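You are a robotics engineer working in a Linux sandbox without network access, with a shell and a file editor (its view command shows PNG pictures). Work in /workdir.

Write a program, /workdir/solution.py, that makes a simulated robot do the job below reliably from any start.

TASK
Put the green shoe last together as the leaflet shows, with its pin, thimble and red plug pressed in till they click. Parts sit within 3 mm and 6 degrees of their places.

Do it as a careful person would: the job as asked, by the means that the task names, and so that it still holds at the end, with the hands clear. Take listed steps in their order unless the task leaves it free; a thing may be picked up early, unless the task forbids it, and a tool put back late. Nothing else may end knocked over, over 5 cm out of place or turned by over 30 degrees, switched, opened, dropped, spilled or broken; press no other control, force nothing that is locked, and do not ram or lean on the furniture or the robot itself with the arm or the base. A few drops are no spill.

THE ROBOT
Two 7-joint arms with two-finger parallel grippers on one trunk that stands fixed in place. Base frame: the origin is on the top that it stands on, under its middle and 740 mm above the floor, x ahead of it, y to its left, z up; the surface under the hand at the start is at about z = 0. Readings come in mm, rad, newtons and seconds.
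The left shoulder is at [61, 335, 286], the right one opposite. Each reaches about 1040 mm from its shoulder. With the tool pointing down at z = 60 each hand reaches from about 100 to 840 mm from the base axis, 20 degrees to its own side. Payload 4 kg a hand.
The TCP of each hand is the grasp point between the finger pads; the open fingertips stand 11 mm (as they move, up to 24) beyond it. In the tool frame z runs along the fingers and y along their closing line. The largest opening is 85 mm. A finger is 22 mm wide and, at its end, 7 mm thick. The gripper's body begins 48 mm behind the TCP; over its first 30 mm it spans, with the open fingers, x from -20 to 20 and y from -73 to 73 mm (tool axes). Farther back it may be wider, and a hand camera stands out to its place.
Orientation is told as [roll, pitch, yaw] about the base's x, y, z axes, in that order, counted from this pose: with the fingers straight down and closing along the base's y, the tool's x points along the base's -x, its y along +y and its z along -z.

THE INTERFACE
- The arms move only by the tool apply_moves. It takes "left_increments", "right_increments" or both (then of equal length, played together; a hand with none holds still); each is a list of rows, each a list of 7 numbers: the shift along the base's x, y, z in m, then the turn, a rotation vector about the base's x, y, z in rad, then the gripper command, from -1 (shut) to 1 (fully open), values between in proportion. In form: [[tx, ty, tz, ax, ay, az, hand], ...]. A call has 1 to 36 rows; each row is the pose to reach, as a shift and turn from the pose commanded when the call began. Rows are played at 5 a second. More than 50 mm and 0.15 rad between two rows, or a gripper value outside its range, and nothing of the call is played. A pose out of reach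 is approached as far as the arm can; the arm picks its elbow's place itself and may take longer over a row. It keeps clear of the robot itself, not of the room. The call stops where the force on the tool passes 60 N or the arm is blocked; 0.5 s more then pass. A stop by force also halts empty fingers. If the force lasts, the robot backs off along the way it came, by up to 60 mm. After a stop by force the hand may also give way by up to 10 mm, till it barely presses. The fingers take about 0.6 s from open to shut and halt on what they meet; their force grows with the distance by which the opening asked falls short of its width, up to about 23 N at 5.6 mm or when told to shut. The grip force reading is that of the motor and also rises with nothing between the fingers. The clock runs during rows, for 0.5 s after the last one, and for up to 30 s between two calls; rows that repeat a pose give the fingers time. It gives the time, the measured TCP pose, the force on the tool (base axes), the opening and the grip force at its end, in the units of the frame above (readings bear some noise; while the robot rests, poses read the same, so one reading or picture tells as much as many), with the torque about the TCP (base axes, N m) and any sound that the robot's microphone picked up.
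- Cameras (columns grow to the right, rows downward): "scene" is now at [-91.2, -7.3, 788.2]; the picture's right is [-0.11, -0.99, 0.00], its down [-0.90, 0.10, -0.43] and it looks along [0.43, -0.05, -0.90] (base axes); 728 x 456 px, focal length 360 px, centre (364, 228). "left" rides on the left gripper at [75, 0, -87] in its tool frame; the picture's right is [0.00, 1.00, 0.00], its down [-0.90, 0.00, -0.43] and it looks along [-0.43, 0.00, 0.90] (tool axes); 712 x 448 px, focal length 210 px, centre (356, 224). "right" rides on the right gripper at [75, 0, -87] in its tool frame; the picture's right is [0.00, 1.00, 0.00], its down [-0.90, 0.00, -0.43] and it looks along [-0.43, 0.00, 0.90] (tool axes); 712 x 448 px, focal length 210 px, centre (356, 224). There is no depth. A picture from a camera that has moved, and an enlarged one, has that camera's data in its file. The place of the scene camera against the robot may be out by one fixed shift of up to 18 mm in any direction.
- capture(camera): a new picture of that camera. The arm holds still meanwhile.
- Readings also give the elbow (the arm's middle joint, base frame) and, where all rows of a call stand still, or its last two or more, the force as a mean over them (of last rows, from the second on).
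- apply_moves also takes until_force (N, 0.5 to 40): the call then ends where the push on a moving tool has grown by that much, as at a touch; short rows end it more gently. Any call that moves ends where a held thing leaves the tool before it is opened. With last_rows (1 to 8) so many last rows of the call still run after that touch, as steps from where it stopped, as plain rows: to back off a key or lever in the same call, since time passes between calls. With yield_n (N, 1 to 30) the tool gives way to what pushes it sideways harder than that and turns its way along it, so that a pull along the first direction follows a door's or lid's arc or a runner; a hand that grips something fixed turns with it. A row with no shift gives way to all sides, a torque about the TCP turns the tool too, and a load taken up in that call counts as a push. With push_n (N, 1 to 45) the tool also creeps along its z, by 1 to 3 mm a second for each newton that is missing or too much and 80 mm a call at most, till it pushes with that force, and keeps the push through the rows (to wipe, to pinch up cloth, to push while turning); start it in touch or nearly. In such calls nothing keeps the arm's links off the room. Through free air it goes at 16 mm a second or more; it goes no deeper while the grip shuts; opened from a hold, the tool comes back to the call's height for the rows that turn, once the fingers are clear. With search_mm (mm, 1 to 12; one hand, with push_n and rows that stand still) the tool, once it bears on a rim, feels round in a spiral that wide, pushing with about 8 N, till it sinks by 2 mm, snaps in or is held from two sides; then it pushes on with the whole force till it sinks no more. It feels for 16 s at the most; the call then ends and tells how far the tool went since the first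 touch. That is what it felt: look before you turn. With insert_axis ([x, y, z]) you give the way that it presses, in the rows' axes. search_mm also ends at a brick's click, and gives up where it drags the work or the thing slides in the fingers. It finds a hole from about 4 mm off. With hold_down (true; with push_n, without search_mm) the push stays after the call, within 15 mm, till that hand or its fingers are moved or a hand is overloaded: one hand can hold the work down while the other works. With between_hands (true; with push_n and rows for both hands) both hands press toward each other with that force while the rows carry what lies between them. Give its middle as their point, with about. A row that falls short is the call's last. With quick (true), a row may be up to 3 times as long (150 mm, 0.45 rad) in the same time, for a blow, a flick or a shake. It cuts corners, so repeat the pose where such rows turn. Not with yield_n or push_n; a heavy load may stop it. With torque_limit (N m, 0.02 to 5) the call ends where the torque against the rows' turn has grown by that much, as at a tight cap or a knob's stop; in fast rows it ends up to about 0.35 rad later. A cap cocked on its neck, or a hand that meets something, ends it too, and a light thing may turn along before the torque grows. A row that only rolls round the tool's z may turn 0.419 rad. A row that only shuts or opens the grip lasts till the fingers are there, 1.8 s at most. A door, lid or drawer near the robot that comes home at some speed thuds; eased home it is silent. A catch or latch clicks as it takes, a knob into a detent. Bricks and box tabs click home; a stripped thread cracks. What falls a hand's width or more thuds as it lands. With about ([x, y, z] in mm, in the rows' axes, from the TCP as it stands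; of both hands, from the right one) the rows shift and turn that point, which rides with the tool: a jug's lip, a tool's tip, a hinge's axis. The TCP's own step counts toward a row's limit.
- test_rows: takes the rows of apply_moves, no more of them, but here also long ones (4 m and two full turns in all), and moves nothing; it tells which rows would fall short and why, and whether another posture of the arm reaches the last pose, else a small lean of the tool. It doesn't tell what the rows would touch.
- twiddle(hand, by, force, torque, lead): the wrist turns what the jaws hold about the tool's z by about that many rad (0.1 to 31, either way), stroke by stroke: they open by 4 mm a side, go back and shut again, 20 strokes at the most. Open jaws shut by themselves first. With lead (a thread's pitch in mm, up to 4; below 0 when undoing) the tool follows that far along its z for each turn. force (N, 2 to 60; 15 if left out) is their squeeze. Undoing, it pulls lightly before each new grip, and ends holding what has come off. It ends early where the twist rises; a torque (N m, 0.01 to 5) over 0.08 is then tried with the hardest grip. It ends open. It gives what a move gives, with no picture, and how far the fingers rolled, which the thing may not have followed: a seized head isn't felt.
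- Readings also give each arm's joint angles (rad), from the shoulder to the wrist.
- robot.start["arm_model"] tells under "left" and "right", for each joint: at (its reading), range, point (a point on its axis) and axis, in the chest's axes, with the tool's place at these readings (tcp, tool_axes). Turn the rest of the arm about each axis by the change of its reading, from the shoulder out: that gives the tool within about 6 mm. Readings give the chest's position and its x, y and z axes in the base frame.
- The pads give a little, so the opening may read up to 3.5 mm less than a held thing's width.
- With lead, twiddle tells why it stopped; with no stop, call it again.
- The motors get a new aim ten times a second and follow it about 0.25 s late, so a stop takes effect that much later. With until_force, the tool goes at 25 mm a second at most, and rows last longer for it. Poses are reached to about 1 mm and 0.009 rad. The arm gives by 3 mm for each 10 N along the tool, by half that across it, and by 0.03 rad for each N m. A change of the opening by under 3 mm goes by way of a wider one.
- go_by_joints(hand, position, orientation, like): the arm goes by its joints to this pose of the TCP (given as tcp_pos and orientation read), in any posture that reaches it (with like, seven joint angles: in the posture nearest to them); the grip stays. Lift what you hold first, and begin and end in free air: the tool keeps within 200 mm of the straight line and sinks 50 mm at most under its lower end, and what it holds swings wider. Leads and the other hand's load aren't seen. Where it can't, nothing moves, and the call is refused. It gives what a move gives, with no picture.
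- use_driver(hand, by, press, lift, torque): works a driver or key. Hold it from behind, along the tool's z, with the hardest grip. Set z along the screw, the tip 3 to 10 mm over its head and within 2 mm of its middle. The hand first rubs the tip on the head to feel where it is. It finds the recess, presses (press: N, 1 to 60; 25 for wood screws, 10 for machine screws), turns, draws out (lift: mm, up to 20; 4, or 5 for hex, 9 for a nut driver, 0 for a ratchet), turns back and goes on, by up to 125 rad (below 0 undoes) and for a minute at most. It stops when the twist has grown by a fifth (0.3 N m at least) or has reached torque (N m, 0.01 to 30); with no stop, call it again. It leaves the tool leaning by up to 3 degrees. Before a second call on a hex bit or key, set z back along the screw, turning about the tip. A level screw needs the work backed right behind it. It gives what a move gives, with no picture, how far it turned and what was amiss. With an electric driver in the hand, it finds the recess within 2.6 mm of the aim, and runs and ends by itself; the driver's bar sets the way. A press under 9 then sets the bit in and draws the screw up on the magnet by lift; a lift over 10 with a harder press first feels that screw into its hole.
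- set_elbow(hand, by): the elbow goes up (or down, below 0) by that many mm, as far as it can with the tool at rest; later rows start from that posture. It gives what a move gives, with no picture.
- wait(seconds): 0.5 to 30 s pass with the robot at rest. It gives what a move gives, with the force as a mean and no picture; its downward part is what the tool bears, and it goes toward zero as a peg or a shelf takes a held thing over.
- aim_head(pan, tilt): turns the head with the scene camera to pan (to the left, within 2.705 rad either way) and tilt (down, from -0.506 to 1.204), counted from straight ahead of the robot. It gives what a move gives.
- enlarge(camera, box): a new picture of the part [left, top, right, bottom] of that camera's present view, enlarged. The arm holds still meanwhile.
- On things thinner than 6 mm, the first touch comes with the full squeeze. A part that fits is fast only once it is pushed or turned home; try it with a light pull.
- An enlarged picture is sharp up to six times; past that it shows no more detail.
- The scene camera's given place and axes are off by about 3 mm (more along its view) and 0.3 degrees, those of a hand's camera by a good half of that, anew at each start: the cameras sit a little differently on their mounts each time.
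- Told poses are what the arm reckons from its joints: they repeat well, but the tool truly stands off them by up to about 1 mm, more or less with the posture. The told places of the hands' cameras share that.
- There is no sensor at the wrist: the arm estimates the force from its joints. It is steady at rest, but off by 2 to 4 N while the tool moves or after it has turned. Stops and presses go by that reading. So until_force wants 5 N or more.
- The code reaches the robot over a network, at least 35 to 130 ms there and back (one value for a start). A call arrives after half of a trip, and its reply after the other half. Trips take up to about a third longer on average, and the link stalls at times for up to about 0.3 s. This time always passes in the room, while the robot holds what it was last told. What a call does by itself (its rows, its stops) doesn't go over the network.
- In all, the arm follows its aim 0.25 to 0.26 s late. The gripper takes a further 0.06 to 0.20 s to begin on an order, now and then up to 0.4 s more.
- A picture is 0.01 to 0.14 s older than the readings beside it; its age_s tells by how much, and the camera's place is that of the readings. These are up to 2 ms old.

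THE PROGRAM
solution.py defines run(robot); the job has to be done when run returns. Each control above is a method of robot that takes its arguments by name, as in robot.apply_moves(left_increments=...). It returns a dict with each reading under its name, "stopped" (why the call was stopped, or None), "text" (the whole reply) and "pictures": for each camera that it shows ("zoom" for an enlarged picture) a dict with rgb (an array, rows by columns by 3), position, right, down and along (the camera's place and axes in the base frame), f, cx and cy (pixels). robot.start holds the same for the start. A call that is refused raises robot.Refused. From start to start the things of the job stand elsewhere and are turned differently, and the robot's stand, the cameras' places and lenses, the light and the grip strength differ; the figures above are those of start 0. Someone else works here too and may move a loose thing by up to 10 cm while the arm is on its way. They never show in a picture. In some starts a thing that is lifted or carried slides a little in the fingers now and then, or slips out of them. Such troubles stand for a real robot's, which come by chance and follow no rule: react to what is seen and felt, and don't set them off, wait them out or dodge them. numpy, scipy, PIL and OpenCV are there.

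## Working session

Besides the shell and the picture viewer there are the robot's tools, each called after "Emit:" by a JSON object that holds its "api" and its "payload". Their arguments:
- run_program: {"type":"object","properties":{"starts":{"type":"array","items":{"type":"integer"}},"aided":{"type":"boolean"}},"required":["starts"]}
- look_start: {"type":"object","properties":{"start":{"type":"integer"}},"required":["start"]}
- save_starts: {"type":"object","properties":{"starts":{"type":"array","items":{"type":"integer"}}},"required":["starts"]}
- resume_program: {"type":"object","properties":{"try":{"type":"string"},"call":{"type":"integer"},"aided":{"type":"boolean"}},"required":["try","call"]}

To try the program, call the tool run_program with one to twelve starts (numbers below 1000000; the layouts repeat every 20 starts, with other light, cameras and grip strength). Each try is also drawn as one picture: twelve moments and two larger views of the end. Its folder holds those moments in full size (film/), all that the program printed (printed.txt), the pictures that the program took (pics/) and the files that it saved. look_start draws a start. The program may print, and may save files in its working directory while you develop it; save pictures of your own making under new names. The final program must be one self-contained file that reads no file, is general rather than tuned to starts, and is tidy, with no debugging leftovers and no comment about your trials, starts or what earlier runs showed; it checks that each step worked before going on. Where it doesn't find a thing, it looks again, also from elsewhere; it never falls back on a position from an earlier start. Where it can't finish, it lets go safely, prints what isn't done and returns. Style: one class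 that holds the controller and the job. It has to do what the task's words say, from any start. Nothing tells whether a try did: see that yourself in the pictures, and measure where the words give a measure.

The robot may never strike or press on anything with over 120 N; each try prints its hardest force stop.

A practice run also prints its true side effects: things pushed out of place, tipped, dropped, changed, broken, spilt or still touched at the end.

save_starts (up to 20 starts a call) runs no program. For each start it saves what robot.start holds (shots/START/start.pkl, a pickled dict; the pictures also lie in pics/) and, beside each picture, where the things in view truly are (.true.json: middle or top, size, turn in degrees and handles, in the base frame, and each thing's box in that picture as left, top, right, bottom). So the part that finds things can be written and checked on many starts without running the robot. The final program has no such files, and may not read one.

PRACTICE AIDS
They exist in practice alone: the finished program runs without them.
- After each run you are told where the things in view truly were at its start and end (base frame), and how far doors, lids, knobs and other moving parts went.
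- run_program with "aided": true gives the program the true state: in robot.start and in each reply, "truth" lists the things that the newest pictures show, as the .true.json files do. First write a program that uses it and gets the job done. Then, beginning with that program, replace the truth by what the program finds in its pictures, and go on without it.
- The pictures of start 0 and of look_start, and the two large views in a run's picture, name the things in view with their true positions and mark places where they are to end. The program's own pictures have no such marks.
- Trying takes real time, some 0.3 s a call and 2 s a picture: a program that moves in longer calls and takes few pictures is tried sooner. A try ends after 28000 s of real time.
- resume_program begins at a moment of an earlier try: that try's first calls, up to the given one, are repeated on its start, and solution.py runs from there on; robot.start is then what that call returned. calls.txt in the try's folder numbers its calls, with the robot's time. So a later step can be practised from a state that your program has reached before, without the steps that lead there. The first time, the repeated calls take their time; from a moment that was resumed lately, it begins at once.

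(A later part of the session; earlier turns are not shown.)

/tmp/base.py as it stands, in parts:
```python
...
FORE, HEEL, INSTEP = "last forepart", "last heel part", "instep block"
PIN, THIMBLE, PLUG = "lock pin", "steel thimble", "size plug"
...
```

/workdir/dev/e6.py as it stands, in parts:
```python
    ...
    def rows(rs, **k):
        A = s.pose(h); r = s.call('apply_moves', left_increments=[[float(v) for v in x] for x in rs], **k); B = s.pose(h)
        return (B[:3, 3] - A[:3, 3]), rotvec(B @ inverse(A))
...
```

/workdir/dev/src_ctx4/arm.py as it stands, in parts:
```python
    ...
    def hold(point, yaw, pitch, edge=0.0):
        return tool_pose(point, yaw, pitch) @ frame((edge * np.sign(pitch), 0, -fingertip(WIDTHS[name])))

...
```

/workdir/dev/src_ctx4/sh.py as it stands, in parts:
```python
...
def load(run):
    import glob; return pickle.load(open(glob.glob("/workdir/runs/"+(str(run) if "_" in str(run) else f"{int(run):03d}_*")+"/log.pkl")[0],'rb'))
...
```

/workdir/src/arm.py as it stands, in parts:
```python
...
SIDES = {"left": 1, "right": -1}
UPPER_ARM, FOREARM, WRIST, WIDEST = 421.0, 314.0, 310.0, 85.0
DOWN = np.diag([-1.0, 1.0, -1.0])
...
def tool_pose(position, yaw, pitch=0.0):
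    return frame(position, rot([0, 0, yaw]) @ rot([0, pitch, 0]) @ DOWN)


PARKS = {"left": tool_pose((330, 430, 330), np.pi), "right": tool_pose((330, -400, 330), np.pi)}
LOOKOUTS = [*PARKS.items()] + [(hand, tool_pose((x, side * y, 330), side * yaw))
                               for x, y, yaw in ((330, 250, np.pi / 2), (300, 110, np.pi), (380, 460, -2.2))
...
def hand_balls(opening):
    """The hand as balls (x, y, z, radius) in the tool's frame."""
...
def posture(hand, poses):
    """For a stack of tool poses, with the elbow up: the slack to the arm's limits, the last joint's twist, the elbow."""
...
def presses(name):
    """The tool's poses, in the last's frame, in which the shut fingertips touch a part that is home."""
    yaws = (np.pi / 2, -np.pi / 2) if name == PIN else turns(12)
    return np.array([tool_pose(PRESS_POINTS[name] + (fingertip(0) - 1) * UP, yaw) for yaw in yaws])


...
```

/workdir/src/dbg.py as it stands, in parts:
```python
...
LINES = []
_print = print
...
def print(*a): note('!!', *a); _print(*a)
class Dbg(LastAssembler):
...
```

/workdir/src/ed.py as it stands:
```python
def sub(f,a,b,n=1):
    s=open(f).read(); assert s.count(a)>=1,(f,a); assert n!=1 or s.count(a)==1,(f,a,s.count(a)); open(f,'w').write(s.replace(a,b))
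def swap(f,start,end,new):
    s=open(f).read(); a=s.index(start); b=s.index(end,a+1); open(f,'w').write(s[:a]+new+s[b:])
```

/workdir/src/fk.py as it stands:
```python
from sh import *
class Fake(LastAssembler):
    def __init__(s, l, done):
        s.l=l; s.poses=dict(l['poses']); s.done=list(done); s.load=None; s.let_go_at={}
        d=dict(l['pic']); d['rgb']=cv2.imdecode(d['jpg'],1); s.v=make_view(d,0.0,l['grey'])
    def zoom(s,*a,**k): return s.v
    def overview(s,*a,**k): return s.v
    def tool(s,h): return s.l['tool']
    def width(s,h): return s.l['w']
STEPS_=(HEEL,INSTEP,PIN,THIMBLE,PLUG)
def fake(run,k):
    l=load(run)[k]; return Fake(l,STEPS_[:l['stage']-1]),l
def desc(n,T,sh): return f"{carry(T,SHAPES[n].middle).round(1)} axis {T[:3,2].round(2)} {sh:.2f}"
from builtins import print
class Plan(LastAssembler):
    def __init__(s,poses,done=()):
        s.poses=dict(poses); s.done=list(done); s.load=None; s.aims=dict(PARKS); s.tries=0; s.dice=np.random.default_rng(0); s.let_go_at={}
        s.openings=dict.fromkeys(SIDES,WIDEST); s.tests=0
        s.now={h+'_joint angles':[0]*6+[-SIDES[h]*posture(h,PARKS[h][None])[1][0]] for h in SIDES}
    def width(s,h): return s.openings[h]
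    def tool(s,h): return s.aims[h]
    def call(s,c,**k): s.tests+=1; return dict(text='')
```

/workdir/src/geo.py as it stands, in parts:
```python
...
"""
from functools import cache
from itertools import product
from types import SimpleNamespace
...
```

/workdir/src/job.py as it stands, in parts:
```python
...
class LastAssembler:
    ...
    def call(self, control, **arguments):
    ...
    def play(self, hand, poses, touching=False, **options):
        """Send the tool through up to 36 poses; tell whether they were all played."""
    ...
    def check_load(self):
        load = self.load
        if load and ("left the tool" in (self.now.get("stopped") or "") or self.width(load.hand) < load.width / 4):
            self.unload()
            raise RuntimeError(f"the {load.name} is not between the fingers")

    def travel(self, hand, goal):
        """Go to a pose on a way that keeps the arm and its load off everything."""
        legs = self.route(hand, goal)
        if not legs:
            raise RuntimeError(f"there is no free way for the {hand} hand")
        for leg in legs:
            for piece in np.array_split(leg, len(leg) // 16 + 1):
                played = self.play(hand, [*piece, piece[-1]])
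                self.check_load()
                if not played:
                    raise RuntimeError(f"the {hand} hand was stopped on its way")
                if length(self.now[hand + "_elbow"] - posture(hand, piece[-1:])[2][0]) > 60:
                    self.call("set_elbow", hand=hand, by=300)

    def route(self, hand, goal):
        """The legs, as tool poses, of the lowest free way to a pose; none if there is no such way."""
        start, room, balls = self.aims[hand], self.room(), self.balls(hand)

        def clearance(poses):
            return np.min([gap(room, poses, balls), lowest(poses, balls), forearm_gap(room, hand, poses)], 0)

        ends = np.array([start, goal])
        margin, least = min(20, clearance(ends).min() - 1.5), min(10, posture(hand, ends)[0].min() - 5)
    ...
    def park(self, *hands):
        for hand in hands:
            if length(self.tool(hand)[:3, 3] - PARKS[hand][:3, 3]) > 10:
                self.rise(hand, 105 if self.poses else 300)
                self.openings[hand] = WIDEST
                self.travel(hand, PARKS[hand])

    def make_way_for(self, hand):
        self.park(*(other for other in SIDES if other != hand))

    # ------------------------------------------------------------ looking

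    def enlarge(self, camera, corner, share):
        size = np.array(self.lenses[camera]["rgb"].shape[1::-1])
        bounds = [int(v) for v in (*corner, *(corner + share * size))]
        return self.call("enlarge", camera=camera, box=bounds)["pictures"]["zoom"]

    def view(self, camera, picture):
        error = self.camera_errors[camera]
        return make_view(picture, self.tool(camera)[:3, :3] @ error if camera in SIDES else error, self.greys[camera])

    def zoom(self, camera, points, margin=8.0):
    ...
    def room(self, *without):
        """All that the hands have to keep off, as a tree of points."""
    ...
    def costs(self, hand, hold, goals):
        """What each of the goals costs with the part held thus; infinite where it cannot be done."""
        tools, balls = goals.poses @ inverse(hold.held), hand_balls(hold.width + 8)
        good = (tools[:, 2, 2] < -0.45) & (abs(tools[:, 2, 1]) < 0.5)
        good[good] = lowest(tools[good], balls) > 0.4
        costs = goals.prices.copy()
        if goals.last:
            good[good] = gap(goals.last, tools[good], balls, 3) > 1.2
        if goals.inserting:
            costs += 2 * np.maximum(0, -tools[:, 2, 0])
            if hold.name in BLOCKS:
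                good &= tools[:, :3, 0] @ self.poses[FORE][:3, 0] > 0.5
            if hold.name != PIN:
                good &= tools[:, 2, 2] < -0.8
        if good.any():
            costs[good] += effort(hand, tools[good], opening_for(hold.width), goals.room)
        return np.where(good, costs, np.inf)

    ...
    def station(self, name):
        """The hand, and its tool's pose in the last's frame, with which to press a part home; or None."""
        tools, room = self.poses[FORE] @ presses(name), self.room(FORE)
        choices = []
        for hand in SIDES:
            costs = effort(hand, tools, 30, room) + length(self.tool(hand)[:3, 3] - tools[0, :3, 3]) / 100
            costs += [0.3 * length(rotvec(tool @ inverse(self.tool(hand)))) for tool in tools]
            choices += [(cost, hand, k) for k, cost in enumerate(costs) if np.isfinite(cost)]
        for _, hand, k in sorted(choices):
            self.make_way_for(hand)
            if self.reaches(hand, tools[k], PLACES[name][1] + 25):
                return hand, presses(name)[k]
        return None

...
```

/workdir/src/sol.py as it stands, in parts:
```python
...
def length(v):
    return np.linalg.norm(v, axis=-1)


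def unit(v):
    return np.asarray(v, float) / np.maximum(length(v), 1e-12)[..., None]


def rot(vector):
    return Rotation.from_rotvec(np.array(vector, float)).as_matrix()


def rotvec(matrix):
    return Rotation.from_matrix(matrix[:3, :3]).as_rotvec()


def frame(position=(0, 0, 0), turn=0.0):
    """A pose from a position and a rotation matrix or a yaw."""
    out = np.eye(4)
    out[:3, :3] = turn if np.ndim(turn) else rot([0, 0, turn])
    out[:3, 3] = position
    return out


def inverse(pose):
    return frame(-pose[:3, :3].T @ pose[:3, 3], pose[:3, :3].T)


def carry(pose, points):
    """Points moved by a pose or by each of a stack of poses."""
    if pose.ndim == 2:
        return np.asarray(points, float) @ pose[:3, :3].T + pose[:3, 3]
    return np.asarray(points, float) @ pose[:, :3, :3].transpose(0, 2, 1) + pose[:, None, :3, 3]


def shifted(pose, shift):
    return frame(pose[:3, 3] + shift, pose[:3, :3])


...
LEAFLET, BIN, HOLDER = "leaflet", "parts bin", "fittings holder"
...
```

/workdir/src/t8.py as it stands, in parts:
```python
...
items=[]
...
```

```bash
cd /workdir/src; cat > jt2.py <<'E'
from fk import *
J=pickle.load(open(f'/workdir/runs/{sys.argv[1]}/joints.pkl','rb')); h=sys.argv[2]; cond=sys.argv[3]; last=None; rows=[]
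for n,c,d,b in J:
    T,q,e=d[h]
    if last is not None and abs(q-last).max()<0.05: continue
    last=q; m=posture(h,T[None]); dev=length(e-m[2][0])
    rows.append((eval(cond), f"{n} {c[:3]} p{T[:3,3].round().astype(int)} z{T[:3,2].round(1)} q{q.round(1)} tw{m[1][0]:.1f} e{e.round().astype(int)} dev{dev:.0f}"))
k=[i for i,r in enumerate(rows) if r[0]][0]; a,b=int(sys.argv[4]),int(sys.argv[5])
for r in rows[max(0,k-a):k+b]: print(' '.join(r[1].split()))
E
python3 jt2.py 023_start94 left "True" 0 14; echo; python3 jt2.py 023_start89 right "abs(q[2])>2" 6 8; echo; python3 jt2.py 023_start82 right "q[5]<0" 5 8
```

```text
2 app p[381 379 321] z[ 0. 0. -1.] q[-1.3 0.3 -1.4 1.7 0.3 1.4 1.4] tw-1.6 e[ 78 429 695] dev92
3 set p[381 379 321] z[-0. 0. -1.] q[-1.2 0.2 -1.3 1.7 0.2 1.3 1.4] tw-1.6 e[ 76 410 699] dev73
4 app p[330 430 330] z[ 0. -0. -1.] q[-1.4 -0.1 -1. 1.8 -0. 1.4 0.4] tw-0.3 e[ 47 305 706] dev24
51 app p[247 204 234] z[-0.1 0.1 -1. ] q[-1.3 -0.4 -1.4 2.1 -0.4 1.3 0.3] tw0.3 e[ -5 161 666] dev190
52 set p[247 205 234] z[-0.1 0.1 -1. ] q[-1.2 -0.1 -1.6 2.1 -0.1 1.2 -0. ] tw0.3 e[ 26 269 701] dev75
53 app p[165 -21 137] z[-0.2 0.1 -1. ] q[-1.4 -0.7 -2.2 1.8 -0.6 1.3 0. ] tw0.5 e[ 5 66 610] dev165
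54 set p[165 -22 136] z[-0.2 0.1 -1. ] q[-1.7 -0.5 -2.7 1.8 -0.4 1.1 -0.2] tw0.5 e[ 75 111 645] dev77
56 app p[164 -20 91] z[-0.2 0.1 -1. ] q[-1.7 -0.6 -2.6 1.9 -0.5 1. -0.1] tw0.5 e[ 76 79 623] dev89
63 app p[164 -20 138] z[-0.2 0.1 -1. ] q[-1.7 -0.6 -2.6 1.8 -0.4 1.1 -0.2] tw0.5 e[ 62 106 642] dev91
64 app p[246 205 234] z[-0.1 0.1 -1. ] q[-1.7 -0. -2.2 2.1 -0. 1.1 -0.2] tw0.3 e[ 47 312 706] dev27
65 app p[329 430 330] z[-0. 0. -1.] q[-1.9 0.2 -1.7 1.8 0.2 1.4 0.2] tw-0.3 e[ 25 387 702] dev61
77 app p[241 165 233] z[-0.1 0. -1. ] q[-1.7 -0.1 -2.3 2.1 -0.1 1.1 -0.4] tw0.5 e[ 50 292 705] dev40
78 app p[ 153 -100 137] z[-0.3 0.1 -1. ] q[-1.7 -0.6 -2.6 1.6 -0.5 1.2 -0.5] tw0.8 e[ 64 74 620] dev90
79 set p[ 153 -100 137] z[-0.3 0.1 -1. ] q[-1.7 -0.6 -2.7 1.6 -0.5 1.1 -0.6] tw0.8 e[ 82 82 626] dev70

224 app p[ 211 -139 52] z[-0.4 0.7 -0.6] q[-0.6 1.1 -0.6 2.4 -0.5 0.5 2.7] tw-3.0 e[ 368 -529 492] dev175
225 app p[ 211 -140 147] z[-0.4 0.7 -0.6] q[-0.7 0.8 -0.8 2.4 -0.5 0.7 2.5] tw3.0 e[ 282 -511 594] dev162
226 app p[ 271 -270 239] z[-0.2 0.4 -0.9] q[-0.6 0.1 -0.4 2.1 -0.3 1.3 1.4] tw1.4 e[ 95 -362 704] dev20
227 app p[ 330 -400 330] z[ 0. 0. -1.] q[-0.6 -0.1 -0.4 1.8 -0. 1.4 0.3] tw0.2 e[ 34 -318 706] dev10
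239 app p[ 264 -241 224] z[ 0.1 -0.3 -0.9] q[-1.1 -0.3 -1.5 2.2 -0. 1.1 -1.1] tw-1.7 e[ -18 -210 682] dev147
240 set p[ 264 -241 224] z[ 0.1 -0.3 -0.9] q[-1.1 -0.2 -1.7 2.2 0.1 1.1 -1.3] tw-1.7 e[ 12 -261 698] dev87
241 app p[205 -99 130] z[ 0.1 -0.6 -0.8] q[-1.3 -0.8 -2.2 1.9 -0.2 1.2 -2.2] tw-2.8 e[-44 -49 582] dev179
242 set p[205 -99 131] z[ 0.1 -0.6 -0.8] q[-1.6 -0.6 -2.7 1.9 0.1 1.2 -2.6] tw-2.8 e[ 48 -83 627] dev74
245 app p[205 -98 55] z[ 0.2 -0.6 -0.8] q[-1.5 -0.8 -2.6 2. -0. 0.9 -2.4] tw-2.9 e[ 15 -24 572] dev116
248 app p[205 -97 30] z[ 0.2 -0.6 -0.8] q[-1.5 -0.9 -2.6 2. -0. 0.9 -2.4] tw-2.9 e[ 15 -5 550] dev120
251 app p[205 -97 54] z[ 0.2 -0.6 -0.8] q[-1.5 -0.8 -2.6 2. -0. 1. -2.4] tw-2.9 e[ 13 -22 569] dev118
253 app p[ 227 -174 60] z[ 0.3 -0.5 -0.8] q[-1.5 -0.7 -2.7 2.3 0.4 0.6 -1.5] tw-1.9 e[ 30 -57 605] dev85
254 set p[ 227 -173 59] z[ 0.3 -0.5 -0.8] q[-1.6 -0.7 -2.8 2.3 0.5 0.7 -1.7] tw-1.9 e[ 57 -63 612] dev57
255 app p[ 292 -217 65] z[ 0.5 -0.4 -0.8] q[-1.6 -0.7 -2.7 2.5 1. 0.4 -0.8] tw-1.0 e[ 55 -48 599] dev92

563 app p[ 379 -161 242] z[ 0.1 -0.3 -0.9] q[1. 0.3 0.3 1.8 0.2 1.2 0.4] tw0.3 e[ 128 -230 689] dev29
564 app p[424 59 162] z[ 0.2 -0.6 -0.8] q[1.1 1. 0.1 1. 0.4 1.6 1.2] tw1.2 e[217 -20 523] dev9
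566 app p[411 48 89] z[ 0.2 -0.6 -0.8] q[1.1 1. 0.1 1.1 0.4 1.5 1.1] tw1.1 e[218 -7 505] dev8
569 app p[400 39 30] z[ 0.2 -0.6 -0.8] q[1.1 1.1 0.1 1.2 0.4 1.3 1. ] tw1.0 e[221 6 480] dev8
574 app p[398 28 91] z[ 0.1 0.1 -1. ] q[ 0.7 0.6 -0.1 1.8 0.1 0.5 1. ] tw1.1 e[ 237 -175 635] dev22
575 app p[318 -66 125] z[ 0. 0.7 -0.7] q[-0.6 0.9 -1.1 2.4 -0.1 -0.1 1.4] tw3.0 e[ 322 -512 560] dev242
576 set p[318 -65 125] z[ 0. 0.7 -0.7] q[-0.1 0.5 -0.3 2.5 1.5 -0.6 -0.2] tw3.0 e[ 274 -353 648] dev59
580 app p[319 -45 114] z[ 0. 0.7 -0.7] q[ 0. 0.6 -0.3 2.5 1.3 -0.6 0. ] tw3.1 e[ 295 -335 635] dev62
581 app p[319 -45 90] z[ 0. 0.7 -0.7] q[ 0. 0.7 -0.3 2.5 1.2 -0.7 0.2] tw-3.1 e[ 327 -327 611] dev61
583 app p[319 -45 91] z[ 0. 0.7 -0.7] q[-0. 0.7 -0.3 2.5 1.3 -0.7 0.1] tw-3.1 e[ 334 -340 605] dev68
586 app p[320 -44 77] z[ 0. 0.7 -0.7] q[ 0. 0.8 -0.3 2.5 1.2 -0.7 0.2] tw-3.0 e[ 347 -329 594] dev64
588 app p[319 -45 109] z[ 0. 0.7 -0.7] q[-0. 0.6 -0.3 2.5 1.3 -0.6 -0. ] tw3.1 e[ 308 -344 626] dev69
589 app p[319 -45 149] z[ 0. 0.7 -0.7] q[-0.1 0.5 -0.4 2.4 1.5 -0.6 -0.3] tw2.8 e[ 256 -355 658] dev67
```

```bash
cd /workdir/src; python3 jt2.py 023_start82 right "n>588" 0 22 | cut -c1-110; echo; python3 jt2.py 023_start97 left "dev>200" 3 4; python3 - <<'E'
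from fk import *
L=load('023_start97')
last=None
for k,l in enumerate(L):
    if 'truth' in l and LEAFLET in l['truth']:
        c=l['truth'][LEAFLET]['centre']
        if c!=last: print(k,l['tag'],c); last=c
E
```

```text
589 app p[319 -45 149] z[ 0. 0.7 -0.7] q[-0.1 0.5 -0.4 2.4 1.5 -0.6 -0.3] tw2.8 e[ 256 -355 658] dev67
591 app p[332 -30 140] z[ 0. 0.4 -0.9] q[ 0.8 0.3 0.3 2.2 2.2 -0.6 -1.9] tw1.1 e[ 165 -231 681] dev28
592 app p[344 -14 131] z[ 0. -0. -1.] q[ 1.4 0.6 0.9 1.9 2.6 -1. -2.9] tw-0.3 e[101 -86 626] dev139
593 set p[344 -14 131] z[ 0. -0. -1.] q[ 1.3 0.6 0.7 1.9 2.7 -0.9 -3.1] tw-0.3 e[ 126 -117 642] dev97
597 app p[321 -26 114] z[ 0. 0. -1.] q[ 1.5 0.6 0.9 2. 2.5 -0.9 -2.9] tw-0.4 e[ 90 -86 628] dev142
598 app p[321 -26 97] z[ 0. -0. -1.] q[ 1.5 0.7 0.9 2. 2.4 -0.9 -2.8] tw-0.4 e[ 88 -68 614] dev156
600 app p[322 -26 130] z[ 0. -0. -1.] q[ 1.6 0.6 1.1 1.9 2.5 -1. -2.8] tw-0.4 e[ 69 -76 621] dev167
601 app p[344 -13 130] z[-0. -0. -1.] q[ 1.5 0.7 1. 1.9 2.5 -1. -2.8] tw-0.3 e[ 86 -63 610] dev169
602 set p[344 -13 131] z[-0. 0. -1.] q[ 1.4 0.6 0.8 1.9 2.6 -0.9 -3. ] tw-0.3 e[ 116 -103 636] dev114
606 app p[344 -14 144] z[-0. 0. -1.] q[ 1.4 0.6 0.8 1.8 2.6 -1. -3. ] tw-0.3 e[ 106 -104 638] dev122
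607 app p[ 330 -400 330] z[ 0. 0. -1.] q[ 1.4 0.3 2.1 1.9 2.8 -1.4 -2.4] tw0.2 e[ 101 -190 681] dev156
608 set p[ 330 -400 330] z[ 0. 0. -1.] q[ 1.7 0.2 2.2 1.9 3. -1.4 -2.6] tw0.2 e[ 65 -241 697] dev93
617 app p[ 309 -162 129] z[ 0. -0. -1.] q[ 1.6 0.6 1.4 2.3 2.4 -0.9 -2.3] tw-0.1 e[ 70 -89 630] dev208
618 set p[ 310 -162 130] z[ 0. 0. -1.] q[ 1.1 0.3 0.6 2.2 2.9 -0.7 -2.9] tw-0.1 e[ 126 -224 688] dev54
620 app p[ 311 -160 72] z[ 0. -0. -1.] q[ 1.1 0.5 0.7 2.3 2.5 -0.5 -2.6] tw-0.1 e[ 158 -156 656] dev92
623 app p[ 311 -160 51] z[ 0. 0. -1.] q[ 1. 0.5 0.6 2.3 2.4 -0.4 -2.5] tw-0.1 e[ 179 -146 645] dev88
626 app p[ 311 -160 76] z[ 0. 0. -1.] q[ 1.1 0.5 0.7 2.3 2.5 -0.5 -2.6] tw-0.1 e[ 153 -157 658] dev94
628 app p[ 311 -160 150] z[ 0. 0. -1.] q[ 1.5 0.4 1.2 2.2 2.6 -0.8 -2.6] tw-0.1 e[ 80 -167 673] dev130
629 app p[ 330 -400 330] z[-0. 0. -1.] q[ 1.4 0.3 2.1 1.9 2.8 -1.4 -2.4] tw0.2 e[ 101 -192 681] dev154
630 set p[ 330 -400 330] z[-0. 0. -1.] q[ 1.7 0.2 2.2 1.9 3. -1.4 -2.6] tw0.2 e[ 66 -242 698] dev93
827 app p[ 425 -312 129] z[-0. 0. -1.] q[ 0.7 0.5 0.9 2.1 2.6 -0.8 -1.8] tw0.7 e[ 224 -197 650] dev131
828 set p[ 426 -312 130] z[ 0. 0. -1.] q[ 0.5 0.4 0.6 2.1 2.8 -0.8 -2. ] tw0.7 e[ 218 -245 666] dev81

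404 app p[350 -28 97] z[ 0.2 0.6 -0.8] q[ 1.1 1. -0.2 1.2 0.6 1.6 0.4] tw-0.5 e[227 23 519] dev35
407 app p[350 -29 28] z[ 0.2 0.6 -0.8] q[ 1.1 1.1 -0.2 1.2 0.6 1.4 0.4] tw-0.5 e[237 0 477] dev36
412 app p[351 -29 78] z[ 0.2 0.6 -0.8] q[ 1.1 1. -0.2 1.3 0.6 1.5 0.4] tw-0.5 e[230 16 509] dev36
413 app p[330 75 78] z[-0.4 -0.6 -0.7] q[-0.5 1.1 -1. 2. 0.2 0.6 1.6] tw-2.7 e[387 499 491] dev246
414 set p[330 75 78] z[-0.4 -0.6 -0.7] q[ 0. 0.8 -0.2 2. -0.8 0.8 2.6] tw-2.7 e[351 326 590] dev48
417 app p[332 76 46] z[-0.4 -0.6 -0.7] q[ 0. 0.9 -0.2 2. -0.8 0.8 2.6] tw-2.8 e[377 332 562] dev56
420 app p[334 76 73] z[-0.4 -0.6 -0.7] q[ 0. 0.8 -0.2 2. -0.8 0.8 2.6] tw-2.7 e[357 331 584] dev52
0 over scene [497.0, 101.0, 133.0]
109 over scene [506.0, 102.0, 133.0]
```

```bash
cd /workdir/src; python3 - <<'E'
from fk import *
L=load('023_start97')
print([k for k,l in enumerate(L) if l['tag']=='over scene'])
E
grep -n "/10[0-9]\]\|/9[0-9]\]" ../runs/023_start97/trace.txt | cut -c1-130 | head -20;  awk '/GRASP steel/{f=1} f' ../runs/023_start97/trace.txt | head -8 | cut -c1-150;  awk '/GRASP steel/{f=1} f' ../runs/023_start82/trace.txt | head -8 | cut -c1-150
```

```text
[0, 18, 29, 40, 47, 55, 70, 73, 84, 97, 109, 118, 129, 144, 154]
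141:  [314/90] measure s steel thi 0.59 moved [-3.7  0.9 -0.4] [ 1.8 -3.  -0.2] at [364.2 -56.   16.8] down [0.77 0.07 0.63]
142:  [320/92] measure l steel thi 0.85 moved [-0.6 -1.4 -0. ] [-0.  -0.  -0.7] at [371.3 -58.3   8. ] down [ 1.   -0.01 -0.07]
143:  [321/93] measure l steel thi 0.68 moved [-0.3 -0.5 -0. ] [-0.   0.  -0.8] at [  89.2 -433.8    8. ] down [ 1.    0.   -0.07]
144:  [322/94] measure l steel thi 0.92 moved [-1.1 -1.4 -0. ] [ -0.8   0.5 178. ] at [371.1 -58.6   8. ] down [ 1.   -0.01 -0.07]
147:  [327/95] measure r last fore 0.85 moved [0.9 0.1 0. ] [ 0.  0. -0.] at [225.1 -59.8  39.1]
148:  [329/96] measure r last fore 0.85 moved [-0.3 -0.1  0. ] [0. 0. 0.] at [224.8 -59.9  39.1]
150:  [341/98] measure s last fore 0.84 moved [-0.2 -0.   0. ] [-0.  0. -0.] at [199.7 -17.8  39.1]
151:  [342/99] measure s steel thi 0.42 moved [1.4 0.8 0. ] [ 0. -0.  0.] at [359.4 -60.7  16. ]
152:  [343/100] measure s steel thi 0.45 moved [ 0.5  0.2 -0. ] [-0.1 -0.1  1.8] at [370.5 -58.2   8. ] down [ 1.   -0.   -0.07]
153:  [344/101] measure s steel thi 0.60 moved [-0.  -0.6 -0. ] [-0.  -0.  -0.2] at [370.2 -57.7   8. ] down [ 1.   -0.01 -0.07]
154:  [345/102] measure s steel thi 0.57 moved [ 4.8 -0.9 -0. ] [ 0.1  0.3 -4.5] at [370.4 -55.1   8. ] down [ 1.   -0.01 -0.07]
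155:  [346/103] measure s steel thi 0.57 moved [1.5 0.7 0.3] [ 1.4 -0.2 -2.4] at [374.1 -56.7   8.4] down [ 1.   -0.02 -0.1 ]
156:  [347/104] measure s steel thi 0.56 moved [ 0.6 -0.   0. ] [0.5 0.2 0.3] at [364.1 -66.8  18.1] down [0.56 0.04 0.83]
157:  [348/105] measure s steel thi 0.57 moved [-3.7  0.8 -0.4] [ 2.1 -3.3 -0.1] at [364.2 -56.   16.8] down [0.77 0.07 0.63]
160:  [354/106] measure r steel thi 0.93 moved [-3.7 -0.7 -0. ] [-0.  -0.  -0.2] at [367.5 -59.3   8. ] down [ 1.   -0.01 -0.07]
161:  [355/107] measure r last fore 0.95 moved [-0.9 -2.7  0. ] [-0.   0.   0.4] at [198.9 -20.6  39.1]
162:  [357/108] measure r steel thi 0.97 moved [-0.1  0.4 -0. ] [-0.  -0.  -0.1] at [367.4 -58.9   8. ] down [ 1.   -0.01 -0.07]
[259] t=321.3 GRASP steel thimble right [ 462. -168.   52.] w 18 tilt -15.0 roll 0.0 twist [-1.14] down [ 0.  0. -1.] cpu 59
  [261/71] measure r steel thi 0.91 moved [ 0.3 -0.  -0. ] [ 0. -0. -0.] at [ 462.7 -169.5   16. ]
  [263/72] measure r steel thi 0.94 moved [-0.2  0.   0. ] [ 0. -0. -0.] at [ 462.5 -169.5   16. ]
[266] RELEASE steel thimble w 0.0 tilt -15.0 down [-0. -0. -1.] at [ 462. -170.   16.]
!! Trying again: the steel thimble was not gripped well.
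  [275/74] measure s steel thi 0.55 moved [-4.1  3.4  0. ] [ 0. -0. -0.] at [ 544.5 -199.3   16. ]
  [276/75] measure s steel thi 0.78 moved [ 0.5  1.4 -0. ] [-0.3  0.1  4.1] at [ 549.9 -200.9    8. ] down [ 1.    0.01 -0.07]
  [277/76] measure s steel thi 0.60 moved [ 0.2  0.2 -0. ] [-0.  -0.1 -0.7] at [384.7 -81.6   8. ] down [ 1.    0.   -0.07]
[616] t=711.2 GRASP steel thimble right [ 310. -162.   50.] w 18 tilt -0.0 roll 0.0 twist [-0.08] down [ 0.  0. -1.] cpu 151
  [619/182] measure r steel thi 0.89 moved [1.5 2.5 0. ] [-0.  0.  0.] at [ 311.2 -159.7   16. ]
  [621/183] measure r steel thi 0.91 moved [-0.2 -0.1  0. ] [-0. -0.  0.] at [ 311.  -159.8   16. ]
  [625/184] load r steel thi 0.91 moved [-0.  -0.5 -0. ] [ 0.8  0.9 -0. ] at [ 310.9 -160.1   16. ]
!! Trying again: the steel thimble is not between the fingers.
  [635/186] measure s steel thi 0.40 moved [-2.5  0.2  0. ] [ 0. -0.  0.] at [ 276.7 -128.5   16. ]
  [636/187] measure s steel thi 0.84 moved [ 1.9  0.6 -0. ] [ 0.2 -0.4  6.1] at [ 295.3 -139.4    8. ] down [ 1.    0.01 -0.07]
  [637/188] measure s steel thi 0.50 moved [ 3.1  0.9 -0. ] [-0.   0.1  1.7] at [ 296.6 -139.5    8. ] down [ 1.    0.01 -0.07]
```

```bash
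cd /workdir; cat > solution.py <<'E'
import numpy as np
def run(robot):
    r=robot.start
    def p(r,h): print(r['time'], {k:np.round(r[k],2).tolist() for k in r if k.startswith(h+'_') and ('elbow' in k or 'joint' in k or 'pos' in k or 'orient' in k)}, r.get('stopped'))
    for h in ('left','right'):
        p(r,h)
        try:
            r=robot.go_by_joints(hand=h,position=r[h+'_tcp_pos'],orientation=r[h+'_orientation'],like=[0.7,-0.1,0.9,1.85,0.1,1.36,0.0]); p(r,h)
            print([l for l in r['text'].splitlines() if not l.startswith(('left','right','chest','head'))])
        except robot.Refused as e: print('refused',e)
E
```

```text
(no output)
```

Emit:
{"api": "resume_program", "payload": {"try": "023_start82", "call": 608, "aided": true}}

```text
start 82: the program ran to its end; ended at 714 s after 2 calls; force stops 0; side effects: none; picture: runs/024_start82/film.png
truly, at the start (base frame, mm): last forepart middle [177.0, -189.0, 23.0], turned 143.0 degrees; last heel part middle [180.0, -3.0, 39.0], turned 61.0 degrees; instep block middle [403.0, 193.0, 21.0], turned 112.0 degrees; lock pin middle [337.0, -200.0, 17.0], turned 35.0 degrees; steel thimble middle [310.0, -160.0, 16.0], turned 50.0 degrees; size plug middle [424.0, -311.0, 7.0], turned -179.0 degrees; leaflet middle [562.0, -129.0, 133.0], turned -87.0 degrees; parts bin middle [551.0, -575.0, 63.0], turned -94.0 degrees; fittings holder middle [326.0, -370.0, 8.0], turned -90.0 degrees
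truly, at the end (base frame, mm): last forepart middle [340.0, -46.0, 23.0], turned -61.0 degrees; last heel part middle [286.0, 44.0, 39.0], turned -61.0 degrees; instep block middle [315.0, -10.0, 57.0], turned -61.0 degrees; lock pin middle [320.0, -24.0, 41.0], turned -133.0 degrees; steel thimble middle [310.0, -160.0, 16.0], turned 50.0 degrees; size plug middle [424.0, -311.0, 7.0], turned -179.0 degrees; fittings holder middle [326.0, -370.0, 8.0], turned -90.0 degrees; parts bin middle [551.0, -575.0, 63.0], turned -94.0 degrees; leaflet middle [563.0, -129.0, 133.0], turned -87.0 degrees
711.2 {'left_tcp_pos': [329.9, 429.8, 329.7], 'left_orientation': [0.0, 0.0, 3.14], 'left_joint angles': [0.06, -0.06, 0.39, 1.84, 0.02, 1.36, 0.33], 'left_elbow': [37.0, 337.0, 706.0]} None
714.0 {'left_tcp_pos': [329.5, 429.8, 329.7], 'left_orientation': [0.0, 0.01, 3.14], 'left_joint angles': [0.91, -0.19, 1.09, 1.86, 0.17, 1.37, 0.15], 'left_elbow': [21.8, 392.9, 700.2]} None
['time: 714.0']
714.0 {'right_tcp_pos': [330.0, -400.2, 330.0], 'right_orientation': [-0.0, 0.0, -3.14], 'right_joint angles': [1.69, 0.2, 2.21, 1.87, 2.98, -1.39, -2.58], 'right_elbow': [65.0, -242.0, 697.9]} None
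refused it found no way there; nothing moved
```

Emit:
{"api": "resume_program", "payload": {"try": "023_start94", "call": 65, "aided": true}}

```text
start 94: the program ran to its end; ended at 97 s after 2 calls; force stops 0; side effects: none; picture: runs/025_start94/film.png
truly, at the start (base frame, mm): last forepart middle [163.0, -20.0, 23.0], turned 149.0 degrees; last heel part middle [184.0, 202.0, 39.0], turned -27.0 degrees; instep block middle [184.0, 404.0, 21.0], turned -72.0 degrees; lock pin middle [55.0, -60.0, 17.0], turned -133.0 degrees; steel thimble middle [292.0, -173.0, 16.0], turned 52.0 degrees; size plug middle [250.0, -126.0, 7.0], turned -79.0 degrees; leaflet middle [389.0, 143.0, 133.0], turned -83.0 degrees; fittings holder middle [176.0, -220.0, 8.0], turned -90.0 degrees; parts bin middle [401.0, -425.0, 63.0], turned -94.0 degrees
truly, at the end (base frame, mm): last forepart middle [152.0, -100.0, 23.0], turned 167.0 degrees; last heel part middle [184.0, 202.0, 39.0], turned -27.0 degrees; instep block middle [184.0, 404.0, 21.0], turned -72.0 degrees; lock pin middle [55.0, -60.0, 17.0], turned -133.0 degrees; steel thimble middle [292.0, -173.0, 16.0], turned 52.0 degrees; size plug middle [250.0, -126.0, 7.0], turned -79.0 degrees; parts bin middle [401.0, -425.0, 63.0], turned -94.0 degrees; leaflet middle [389.0, 143.0, 133.0], turned -83.0 degrees; fittings holder middle [176.0, -220.0, 8.0], turned -90.0 degrees
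85.9 {'left_tcp_pos': [329.7, 430.1, 329.9], 'left_orientation': [0.0, -0.0, 3.14], 'left_joint angles': [-1.93, 0.17, -1.73, 1.8, 0.17, 1.37, 0.17], 'left_elbow': [24.9, 386.9, 701.9]} None
93.9 {'left_tcp_pos': [329.7, 430.1, 330.1], 'left_orientation': [-0.0, 0.0, 3.14], 'left_joint angles': [0.92, -0.19, 1.1, 1.86, 0.17, 1.37, 0.14], 'left_elbow': [23.1, 393.9, 700.2]} None
['time: 93.9']
93.9 {'right_tcp_pos': [329.7, -399.8, 329.7], 'right_orientation': [-0.0, -0.0, -3.14], 'right_joint angles': [-0.22, -0.06, 0.03, 1.85, 0.0, 1.36, 0.26], 'right_elbow': [32.0, -329.1, 705.9]} None
97.1 {'right_tcp_pos': [329.9, -400.0, 329.3], 'right_orientation': [0.0, -0.0, -3.14], 'right_joint angles': [0.68, -0.13, 0.83, 1.87, 0.1, 1.36, 0.13], 'right_elbow': [24.0, -367.9, 702.9]} None
['time: 97.1']
```

```bash
cd /workdir/src; cat > t15.py <<'E'
from fk import *
import glob
s=pickle.load(open(glob.glob('/workdir/shots/*/start.pkl')[0],'rb'))
def FK(h,q):
    m=s['arm_model'][h]; T=np.eye(4); pts=[]
    for k in range(7):
        p=np.array(m['point'][k]); R=rot(np.array(m['axis'][k])*(q[k]-m['at'][k])); pts.append(carry(T,p)); T=T@frame(p-R@p,R)
    c=np.array([0,0,285.6])
    tool=T@frame(m['tcp'],np.array(m['tool_axes']).T); return shifted(tool,c), np.array(pts)+c
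if __name__=='__main__':
  for h in SIDES:
    for q2 in ([0.9,0.0,0.0,2.0,0,0.3,0.2],[1.0,-0.1,0.0,2.1,0,0.3,0.2],[1.1,0.0,0.0,2.1,0,0.3,0.2]):
        T,_=FK(h,q2); print(h,q2,T[:3,3].round(),T[:3,2].round(2),np.degrees(Rotation.from_matrix(T[:3,:3]@DOWN).as_euler('xyz')).round(), posture(h,T[None])[0].round())
        for q1 in ([1.69,0.2,2.21,1.87,2.98,-1.39,-2.58],[0.0,-0.1,0.3,1.85,-3.0,-1.39,3.0],[-1.9,0.2,-1.7,1.85,-2.9,-1.39,-2.9], [0.7,-0.1,0.9,1.85,0.1,1.36,0.15]):
            P=np.array([FK(h,np.array(q1)+k*(np.array(q2)-q1))[0] for k in np.linspace(0,1,30)]); p=P[:,:3,3]; d=unit(p[-1]-p[0])
            B=carry(P,hand_balls(85)[:,:3]); r=hand_balls(85)[:,3]
            print('   off line',length(np.cross(p-p[0],d)).max().round(),'low',(B-r[:,None]).min((0,1)).round(),'high',(B+r[:,None]).max((0,1)).round())
E
python3 t15.py
```

```text
left [0.9, 0.0, 0.0, 2.0, 0, 0.3, 0.2] [380. -76. 369.] [ 0.46 -0.58 -0.67] [-13.  47. 112.] [-0.]
   off line 244.0 low [ 181. -111.  310.] high [624. 475. 696.]
   off line 352.0 low [ 181. -114.  322.] high [643. 580. 703.]
   off line 341.0 low [ 181. -121.  292.] high [662. 553. 679.]
   off line 98.0 low [ 181. -111.  308.] high [500. 488. 693.]
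left [1.0, -0.1, 0.0, 2.1, 0, 0.3, 0.2] [315. -70. 367.] [ 0.4  -0.63 -0.67] [-13.  47. 106.] [-1.]
   off line 260.0 low [ 135. -103.  307.] high [596. 475. 696.]
   off line 350.0 low [ 135. -110.  322.] high [619. 572. 703.]
   off line 341.0 low [ 135. -120.  290.] high [636. 547. 679.]
   off line 102.0 low [ 135. -103.  306.] high [482. 488. 693.]
left [1.1, 0.0, 0.0, 2.1, 0, 0.3, 0.2] [277. -99. 320.] [ 0.31 -0.6  -0.74] [-10.  41. 102.] [-0.]
   off line 281.0 low [ 127. -128.  299.] high [583. 475. 696.]
   off line 364.0 low [ 127. -141.  299.] high [626. 566. 703.]
   off line 356.0 low [ 127. -152.  289.] high [642. 545. 679.]
   off line 113.0 low [ 127. -127.  290.] high [483. 488. 693.]
right [0.9, 0.0, 0.0, 2.0, 0, 0.3, 0.2] [380.  75. 369.] [ 0.46  0.58 -0.67] [  13.   47. -112.] [-0.]
   off line 244.0 low [ 182. -476.  310.] high [624. 111. 696.]
   off line 352.0 low [ 182. -580.  322.] high [643. 114. 703.]
   off line 341.0 low [ 182. -553.  292.] high [662. 121. 679.]
   off line 98.0 low [ 182. -488.  308.] high [500. 111. 693.]
right [1.0, -0.1, 0.0, 2.1, 0, 0.3, 0.2] [315.  70. 367.] [ 0.4   0.63 -0.67] [  13.   47. -106.] [-1.]
   off line 260.0 low [ 136. -476.  307.] high [596. 103. 696.]
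   off line 350.0 low [ 136. -572.  322.] high [619. 110. 703.]
   off line 341.0 low [ 136. -547.  290.] high [636. 120. 679.]
   off line 102.0 low [ 136. -488.  306.] high [483. 103. 693.]
right [1.1, 0.0, 0.0, 2.1, 0, 0.3, 0.2] [277.  99. 319.] [ 0.31  0.6  -0.74] [  10.   41. -102.] [-0.]
   off line 281.0 low [ 127. -476.  299.] high [583. 128. 696.]
   off line 364.0 low [ 127. -566.  299.] high [626. 141. 703.]
   off line 356.0 low [ 127. -545.  289.] high [642. 152. 679.]
   off line 113.0 low [ 127. -488.  290.] high [483. 127. 693.]
```

```bash
cd /workdir/src; python3 - <<'E'
from t15 import *
from scipy.optimize import least_squares
for pitch in (0.8,0.85,0.9):
  for h,side in SIDES.items():
    T=tool_pose((350,-60*side,400),2.2*side,pitch)
    def res(q): P=FK(h,q)[0]; return np.r_[(P-T)[:3,3]/100,rotvec(P@inverse(T)),0.01*(q-[0.9,-0.1,0,2,0,.4,0])]
    q=least_squares(res,[0.9,-0.1,0,2,0,.4,0]).x
    print(h,pitch,posture(h,T[None])[0].round(),q.round(2))
    for s5 in (1,-1):
        q1=q+[0,0,0,0,s5*3,-2*q[5],-s5*3]
        P=np.array([FK(h,q1+k*(q-q1))[0] for k in np.linspace(0,1,30)]); B=carry(P,hand_balls(85)[:,:3]); r=hand_balls(85)[:,3]
        print('   swing',length(P[:,:3,3]-T[:3,3]).max().round(),'low',(B-r[:,None]).min((0,1)).round(),'high',(B+r[:,None]).max((0,1)).round())
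E
```

```text
left 0.8 [54.] [ 0.92 -0.09  0.    1.95 -0.04  0.48  0.05]
   swing 148.0 low [ 164. -171.  385.] high [468. 175. 671.]
   swing 149.0 low [ 164. -168.  384.] high [473. 175. 671.]
right 0.8 [54.] [ 0.92 -0.09  0.    1.95 -0.04  0.48  0.05]
   swing 148.0 low [ 164. -175.  385.] high [468. 171. 671.]
   swing 149.0 low [ 164. -175.  385.] high [473. 168. 671.]
left 0.85 [29.] [ 0.93 -0.11  0.01  2.   -0.04  0.4   0.06]
   swing 122.0 low [ 158. -157.  385.] high [456. 184. 660.]
   swing 123.0 low [ 158. -155.  384.] high [460. 184. 660.]
right 0.85 [29.] [ 0.93 -0.11  0.01  2.   -0.04  0.4   0.06]
   swing 122.0 low [ 158. -184.  385.] high [456. 157. 660.]
   swing 123.0 low [ 158. -184.  385.] high [460. 155. 660.]
left 0.9 [2.] [ 0.94 -0.12  0.02  2.05 -0.05  0.31  0.07]
   swing 95.0 low [ 152. -144.  385.] high [443. 192. 648.]
   swing 96.0 low [ 152. -142.  384.] high [447. 192. 648.]
right 0.9 [2.] [ 0.94 -0.12  0.02  2.05 -0.05  0.31  0.06]
   swing 95.0 low [ 152. -192.  385.] high [443. 144. 648.]
   swing 96.0 low [ 152. -192.  385.] high [447. 142. 648.]
```

```bash
cd /workdir/src; awk '/^\[296\]/{f=1} f' ../runs/023_start82/trace.txt | head -16 | cut -c1-140;  awk '/^\[427\]/{f=1} f' ../runs/023_start82/trace.txt | head -13 | cut -c1-140
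```

```text
[296] t=346.7 GRASP lock pin right [190. -47.  29.] w 13 tilt -36.0 roll -0.0 twist [-0.24] down [ 0.99 -0.   -0.16] cpu 94
  [298/84] measure r lock pin 0.84 moved [1.3 3.1 0. ] [ 0.2 -0.1 -1.6] at [174.8 -34.3   5.6] down [-0.99  0.01 -0.16]
  [300/85] measure r lock pin 0.88 moved [0.6 0.8 0. ] [ 0.4 -0.3 -2.8] at [175.3 -33.5   5.6] down [-0.99  0.01 -0.16]
  [304/86] load r lock pin 0.94 moved [-0.1  0.   0.1] [0.4 0.7 0.3] at [175.2 -33.5   5.7]
   width 12.9
  [310/87] load r lock pin 0.93 moved [-1.2  3.6 -2.1] [12.4  9.6  0.3] at [329.5 -38.5 101.2]
  [311/88] measure r last fore 0.92 moved [0.7 1.  0. ] [ 0.  -0.  -0.5] at [319.   -5.8  39.1]
  [312/89] measure r last fore 0.82 moved [ 0.4 -0.3 -0. ] [ 0.  -0.   0.2] at [319.4  -6.1  39.1]
  [315/90] load r lock pin 0.93 moved [ 1.5 -0.4  1. ] [-2.6 -7.1  0.1] at [322.9 -24.1  68.9]
  [318/91] load r lock pin 0.93 moved [-0.3  0.  -0.9] [0.1 2.  0. ] at [320.8 -23.   63.2]
  [318] slide right ['lock pin', (0, 0), True, 1.32, 3.21] F [0.2, -0.4, 10.2]
  [320/92] load r lock pin 0.92 moved [ 0.2  0.2 -0. ] [ 1.2 -0.7  0. ] at [321.8 -23.6  68.1]
  [323/93] load r lock pin 0.93 moved [ 0.1 -0.2  0. ] [-1.6 -0.6 -0. ] at [322.2 -24.1  63.4]
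  [323] slide right ['lock pin', (0, 0), True, 0.73, 3.44] F [1.2, -2.2, 11.2]
  [325/94] load r lock pin 0.92 moved [-0.3  0.1 -0.2] [1. 1. 0.] at [321.6 -24.8  68.4]
  [328/95] load r lock pin 0.91 moved [0.1 0.2 0.1] [ 0.9 -0.8  0. ] at [322.3 -24.2  63.2]
[427] t=495.9 GRASP lock pin right [179.  14.  29.] w 13 tilt -36.0 roll 0.0 twist [0.01] down [-0.99 -0.   -0.16] cpu 114
  [430/125] measure r lock pin 0.92 moved [2.2 0.5 0. ] [ 0.4 -1.  -6.2] at [172.2  30.5   5.6] down [-0.99  0.02 -0.16]
  [432/126] measure r lock pin 0.93 moved [ 0.  -0.2 -0. ] [ 0.  -0.  -0.1] at [172.2  30.4   5.6] down [-0.99  0.02 -0.16]
  [436/127] load r lock pin 0.93 moved [-0.  -0.   0.2] [1.5 0.8 0.8] at [172.3  30.4   5.8]
   width 12.2
   ?? 438 r (row 15: joint 6, 7 at its end (1 is at the shoulder); short
  [445/128] load r lock pin 0.87 moved [ 0.8  0.1 -0.6] [0.5 0.5 0. ] at [322.3 -43.8 102. ]
  [446/129] measure r last fore 0.82 moved [-0.5  0.5  0. ] [ 0.  -0.   0.2] at [318.9  -5.7  39.1]
  [447/130] measure r last fore 0.46 moved [ 0.3 -0.7 -0. ] [ 0. -0.  0.] at [319.1  -6.4  39.1]
  [450/131] load r lock pin 0.97 moved [ 0.7  3.4 -2.3] [ 9.6 -1.6  0. ] at [321.9 -20.3  65.5]
  [453/132] load r lock pin 0.86 moved [ 1.2 -1.5 -1.9] [-6.5 -3.  -0. ] at [322.4 -23.9  60.9]
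  [453] slide right ['lock pin', (0, 0), True, 4.55, 1.03] F [0.5, -0.2, 6.5]
[454] RELEASE lock pin w 12.2 tilt 44.0 down [ 0.02 -0.01 -1.  ] at [323. -21.  60.]
```

```bash
cd /workdir/src; python3 sh.py 023_start82 "[86,87,89,90,91,128,130,131,132]" 3 440
```

```text
(no output)
```

View /tmp/s.png

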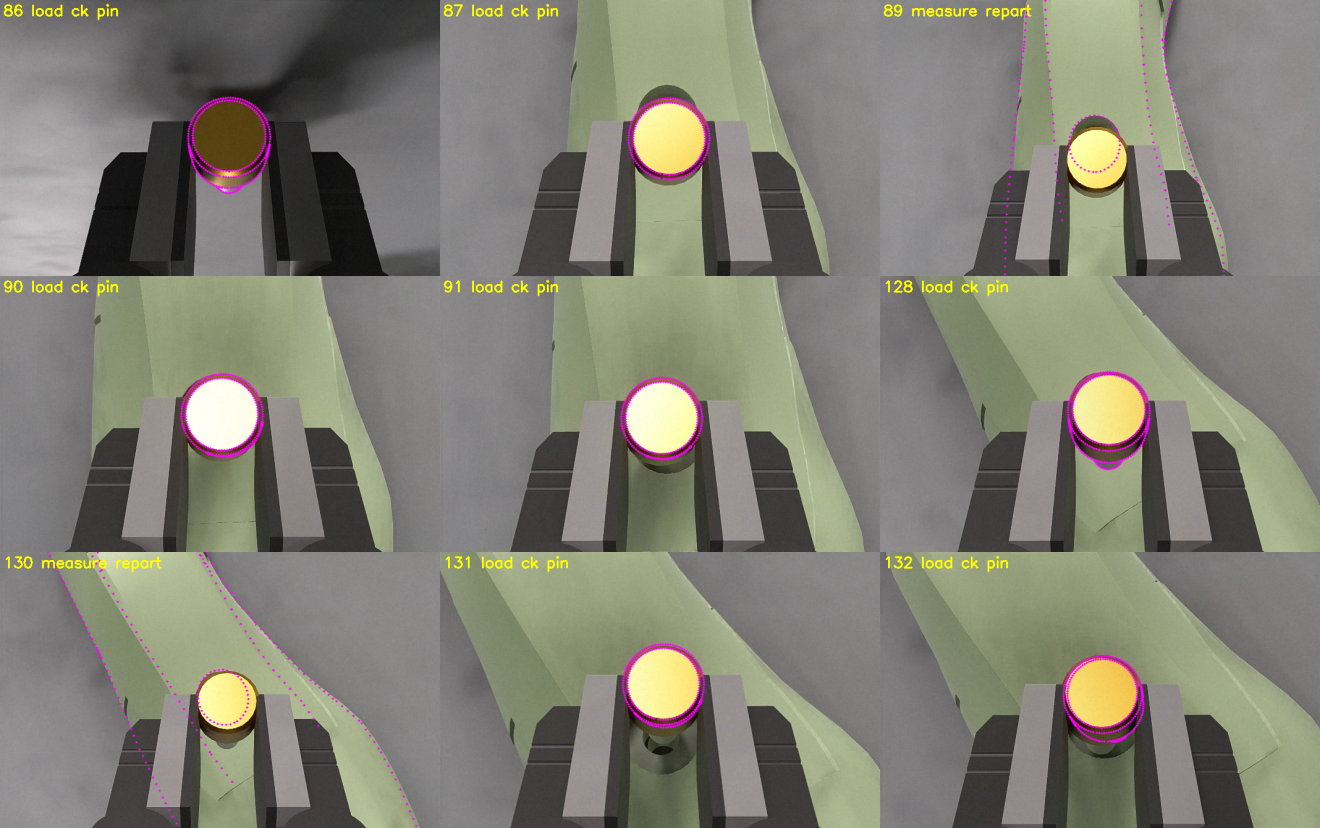

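```bash
cd /workdir/src; python3 - <<'E'
from ed import *
sub('job.py','''            if hold.name != PIN:
                good &= tools[:, 2, 2] < -0.8
''','''            good &= tools[:, 2, 0] < 0.4 if hold.name == PIN else tools[:, 2, 2] < -0.8
''')
sub('job.py','tools, room = self.poses[FORE] @ presses(name), self.room(FORE)','tools, room = self.poses[FORE] @ presses(name), self.room(FORE, name)')
swap('job.py','        for leg in legs:\n            for piece','    def route(','''        for leg in legs:
            for piece in np.array_split(leg, len(leg) // 9 + 1):
                played = self.play(hand, [*piece, piece[-1]])
                self.check_load()
                if length(self.now[hand + "_elbow"] - posture(hand, self.aims[hand][None])[2][0]) > 60:
                    self.call("set_elbow", hand=hand, by=300)
                if not played:
                    raise RuntimeError(f"the {hand} hand was stopped on its way")

''')
sub('job.py','''                self.travel(hand, PARKS[hand])

''','''                self.travel(hand, PARKS[hand])
                if self.now[hand + "_joint angles"][5] < 0:
                    self.travel(hand, STRETCHES[hand])
                    self.unwind(hand)
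                    self.travel(hand, PARKS[hand])
                if abs(self.now[hand + "_joint angles"][2] - HOME[2]) > 1:
                    self.unwind(hand)

    def unwind(self, hand):
        """Bring an arm whose wrist or shoulder has turned over back to its usual posture, if there is a way."""
        with suppress(RuntimeError):
            self.call("go_by_joints", hand=hand, position=self.now[hand + "_tcp_pos"],
                      orientation=self.now[hand + "_orientation"], like=HOME)
            self.aims[hand] = self.tool(hand)

''')
sub('geo.py','from functools import cache\n','from contextlib import suppress\nfrom functools import cache\n')
sub('arm.py','''LOOKOUTS = [''','''# The usual joint angles of a parked arm, and poses in line with the forearm, in which a wrist can be turned over.
HOME = [0.7, -0.1, 0.9, 1.85, 0.1, 1.36, 0.15]
STRETCHES = {hand: tool_pose((350, -60 * side, 400), 2.2 * side, 0.85) for hand, side in SIDES.items()}
LOOKOUTS = [''')
E
./mk.sh; cd ..; cp solution.py /tmp/base.py; cat >> solution.py <<'E'

def run(robot):
    s = Dbg.__new__(Dbg); s.log=[]; s.joints=[]; s.truth={}; s.n=0
    s.robot, s.now = robot, robot.start
    s.aims = {h: s.tool(h) for h in SIDES}; s.openings = dict.fromkeys(SIDES, WIDEST); s.poses={FORE: frame((300,0,0))}; s.load=None; s.done=[]; s.clicked=False
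    s.park(*SIDES)
    for n,c,d,b in s.joints: _print(n,c,d['right'][0][:3,3].round(),d['right'][1].round(1))
    _print(LINES)
E
python3 - <<'E'
import pickle,glob
for f in sorted(glob.glob('/workdir/shots/*/start.pkl'))[:20]:
    s=pickle.load(open(f,'rb')); print([round(s[h+'_joint angles'][5],1) for h in ('left','right')],end=' ')
E
```

```text
[1.2, 1.3] [1.3, 1.3] [1.3, 1.5] [1.3, 1.3] [1.2, 1.5] [1.3, 1.6] [1.5, 1.2] [1.3, 1.4] [1.5, 1.3] [1.4, 1.5] [1.3, 1.6] [1.3, 1.3] [1.5, 1.3] [1.5, 1.4] [1.3, 1.5] [1.4, 1.6] [1.7, 1.5] [1.4, 1.4] [1.5, 1.5] [1.4, 1.6] 
```

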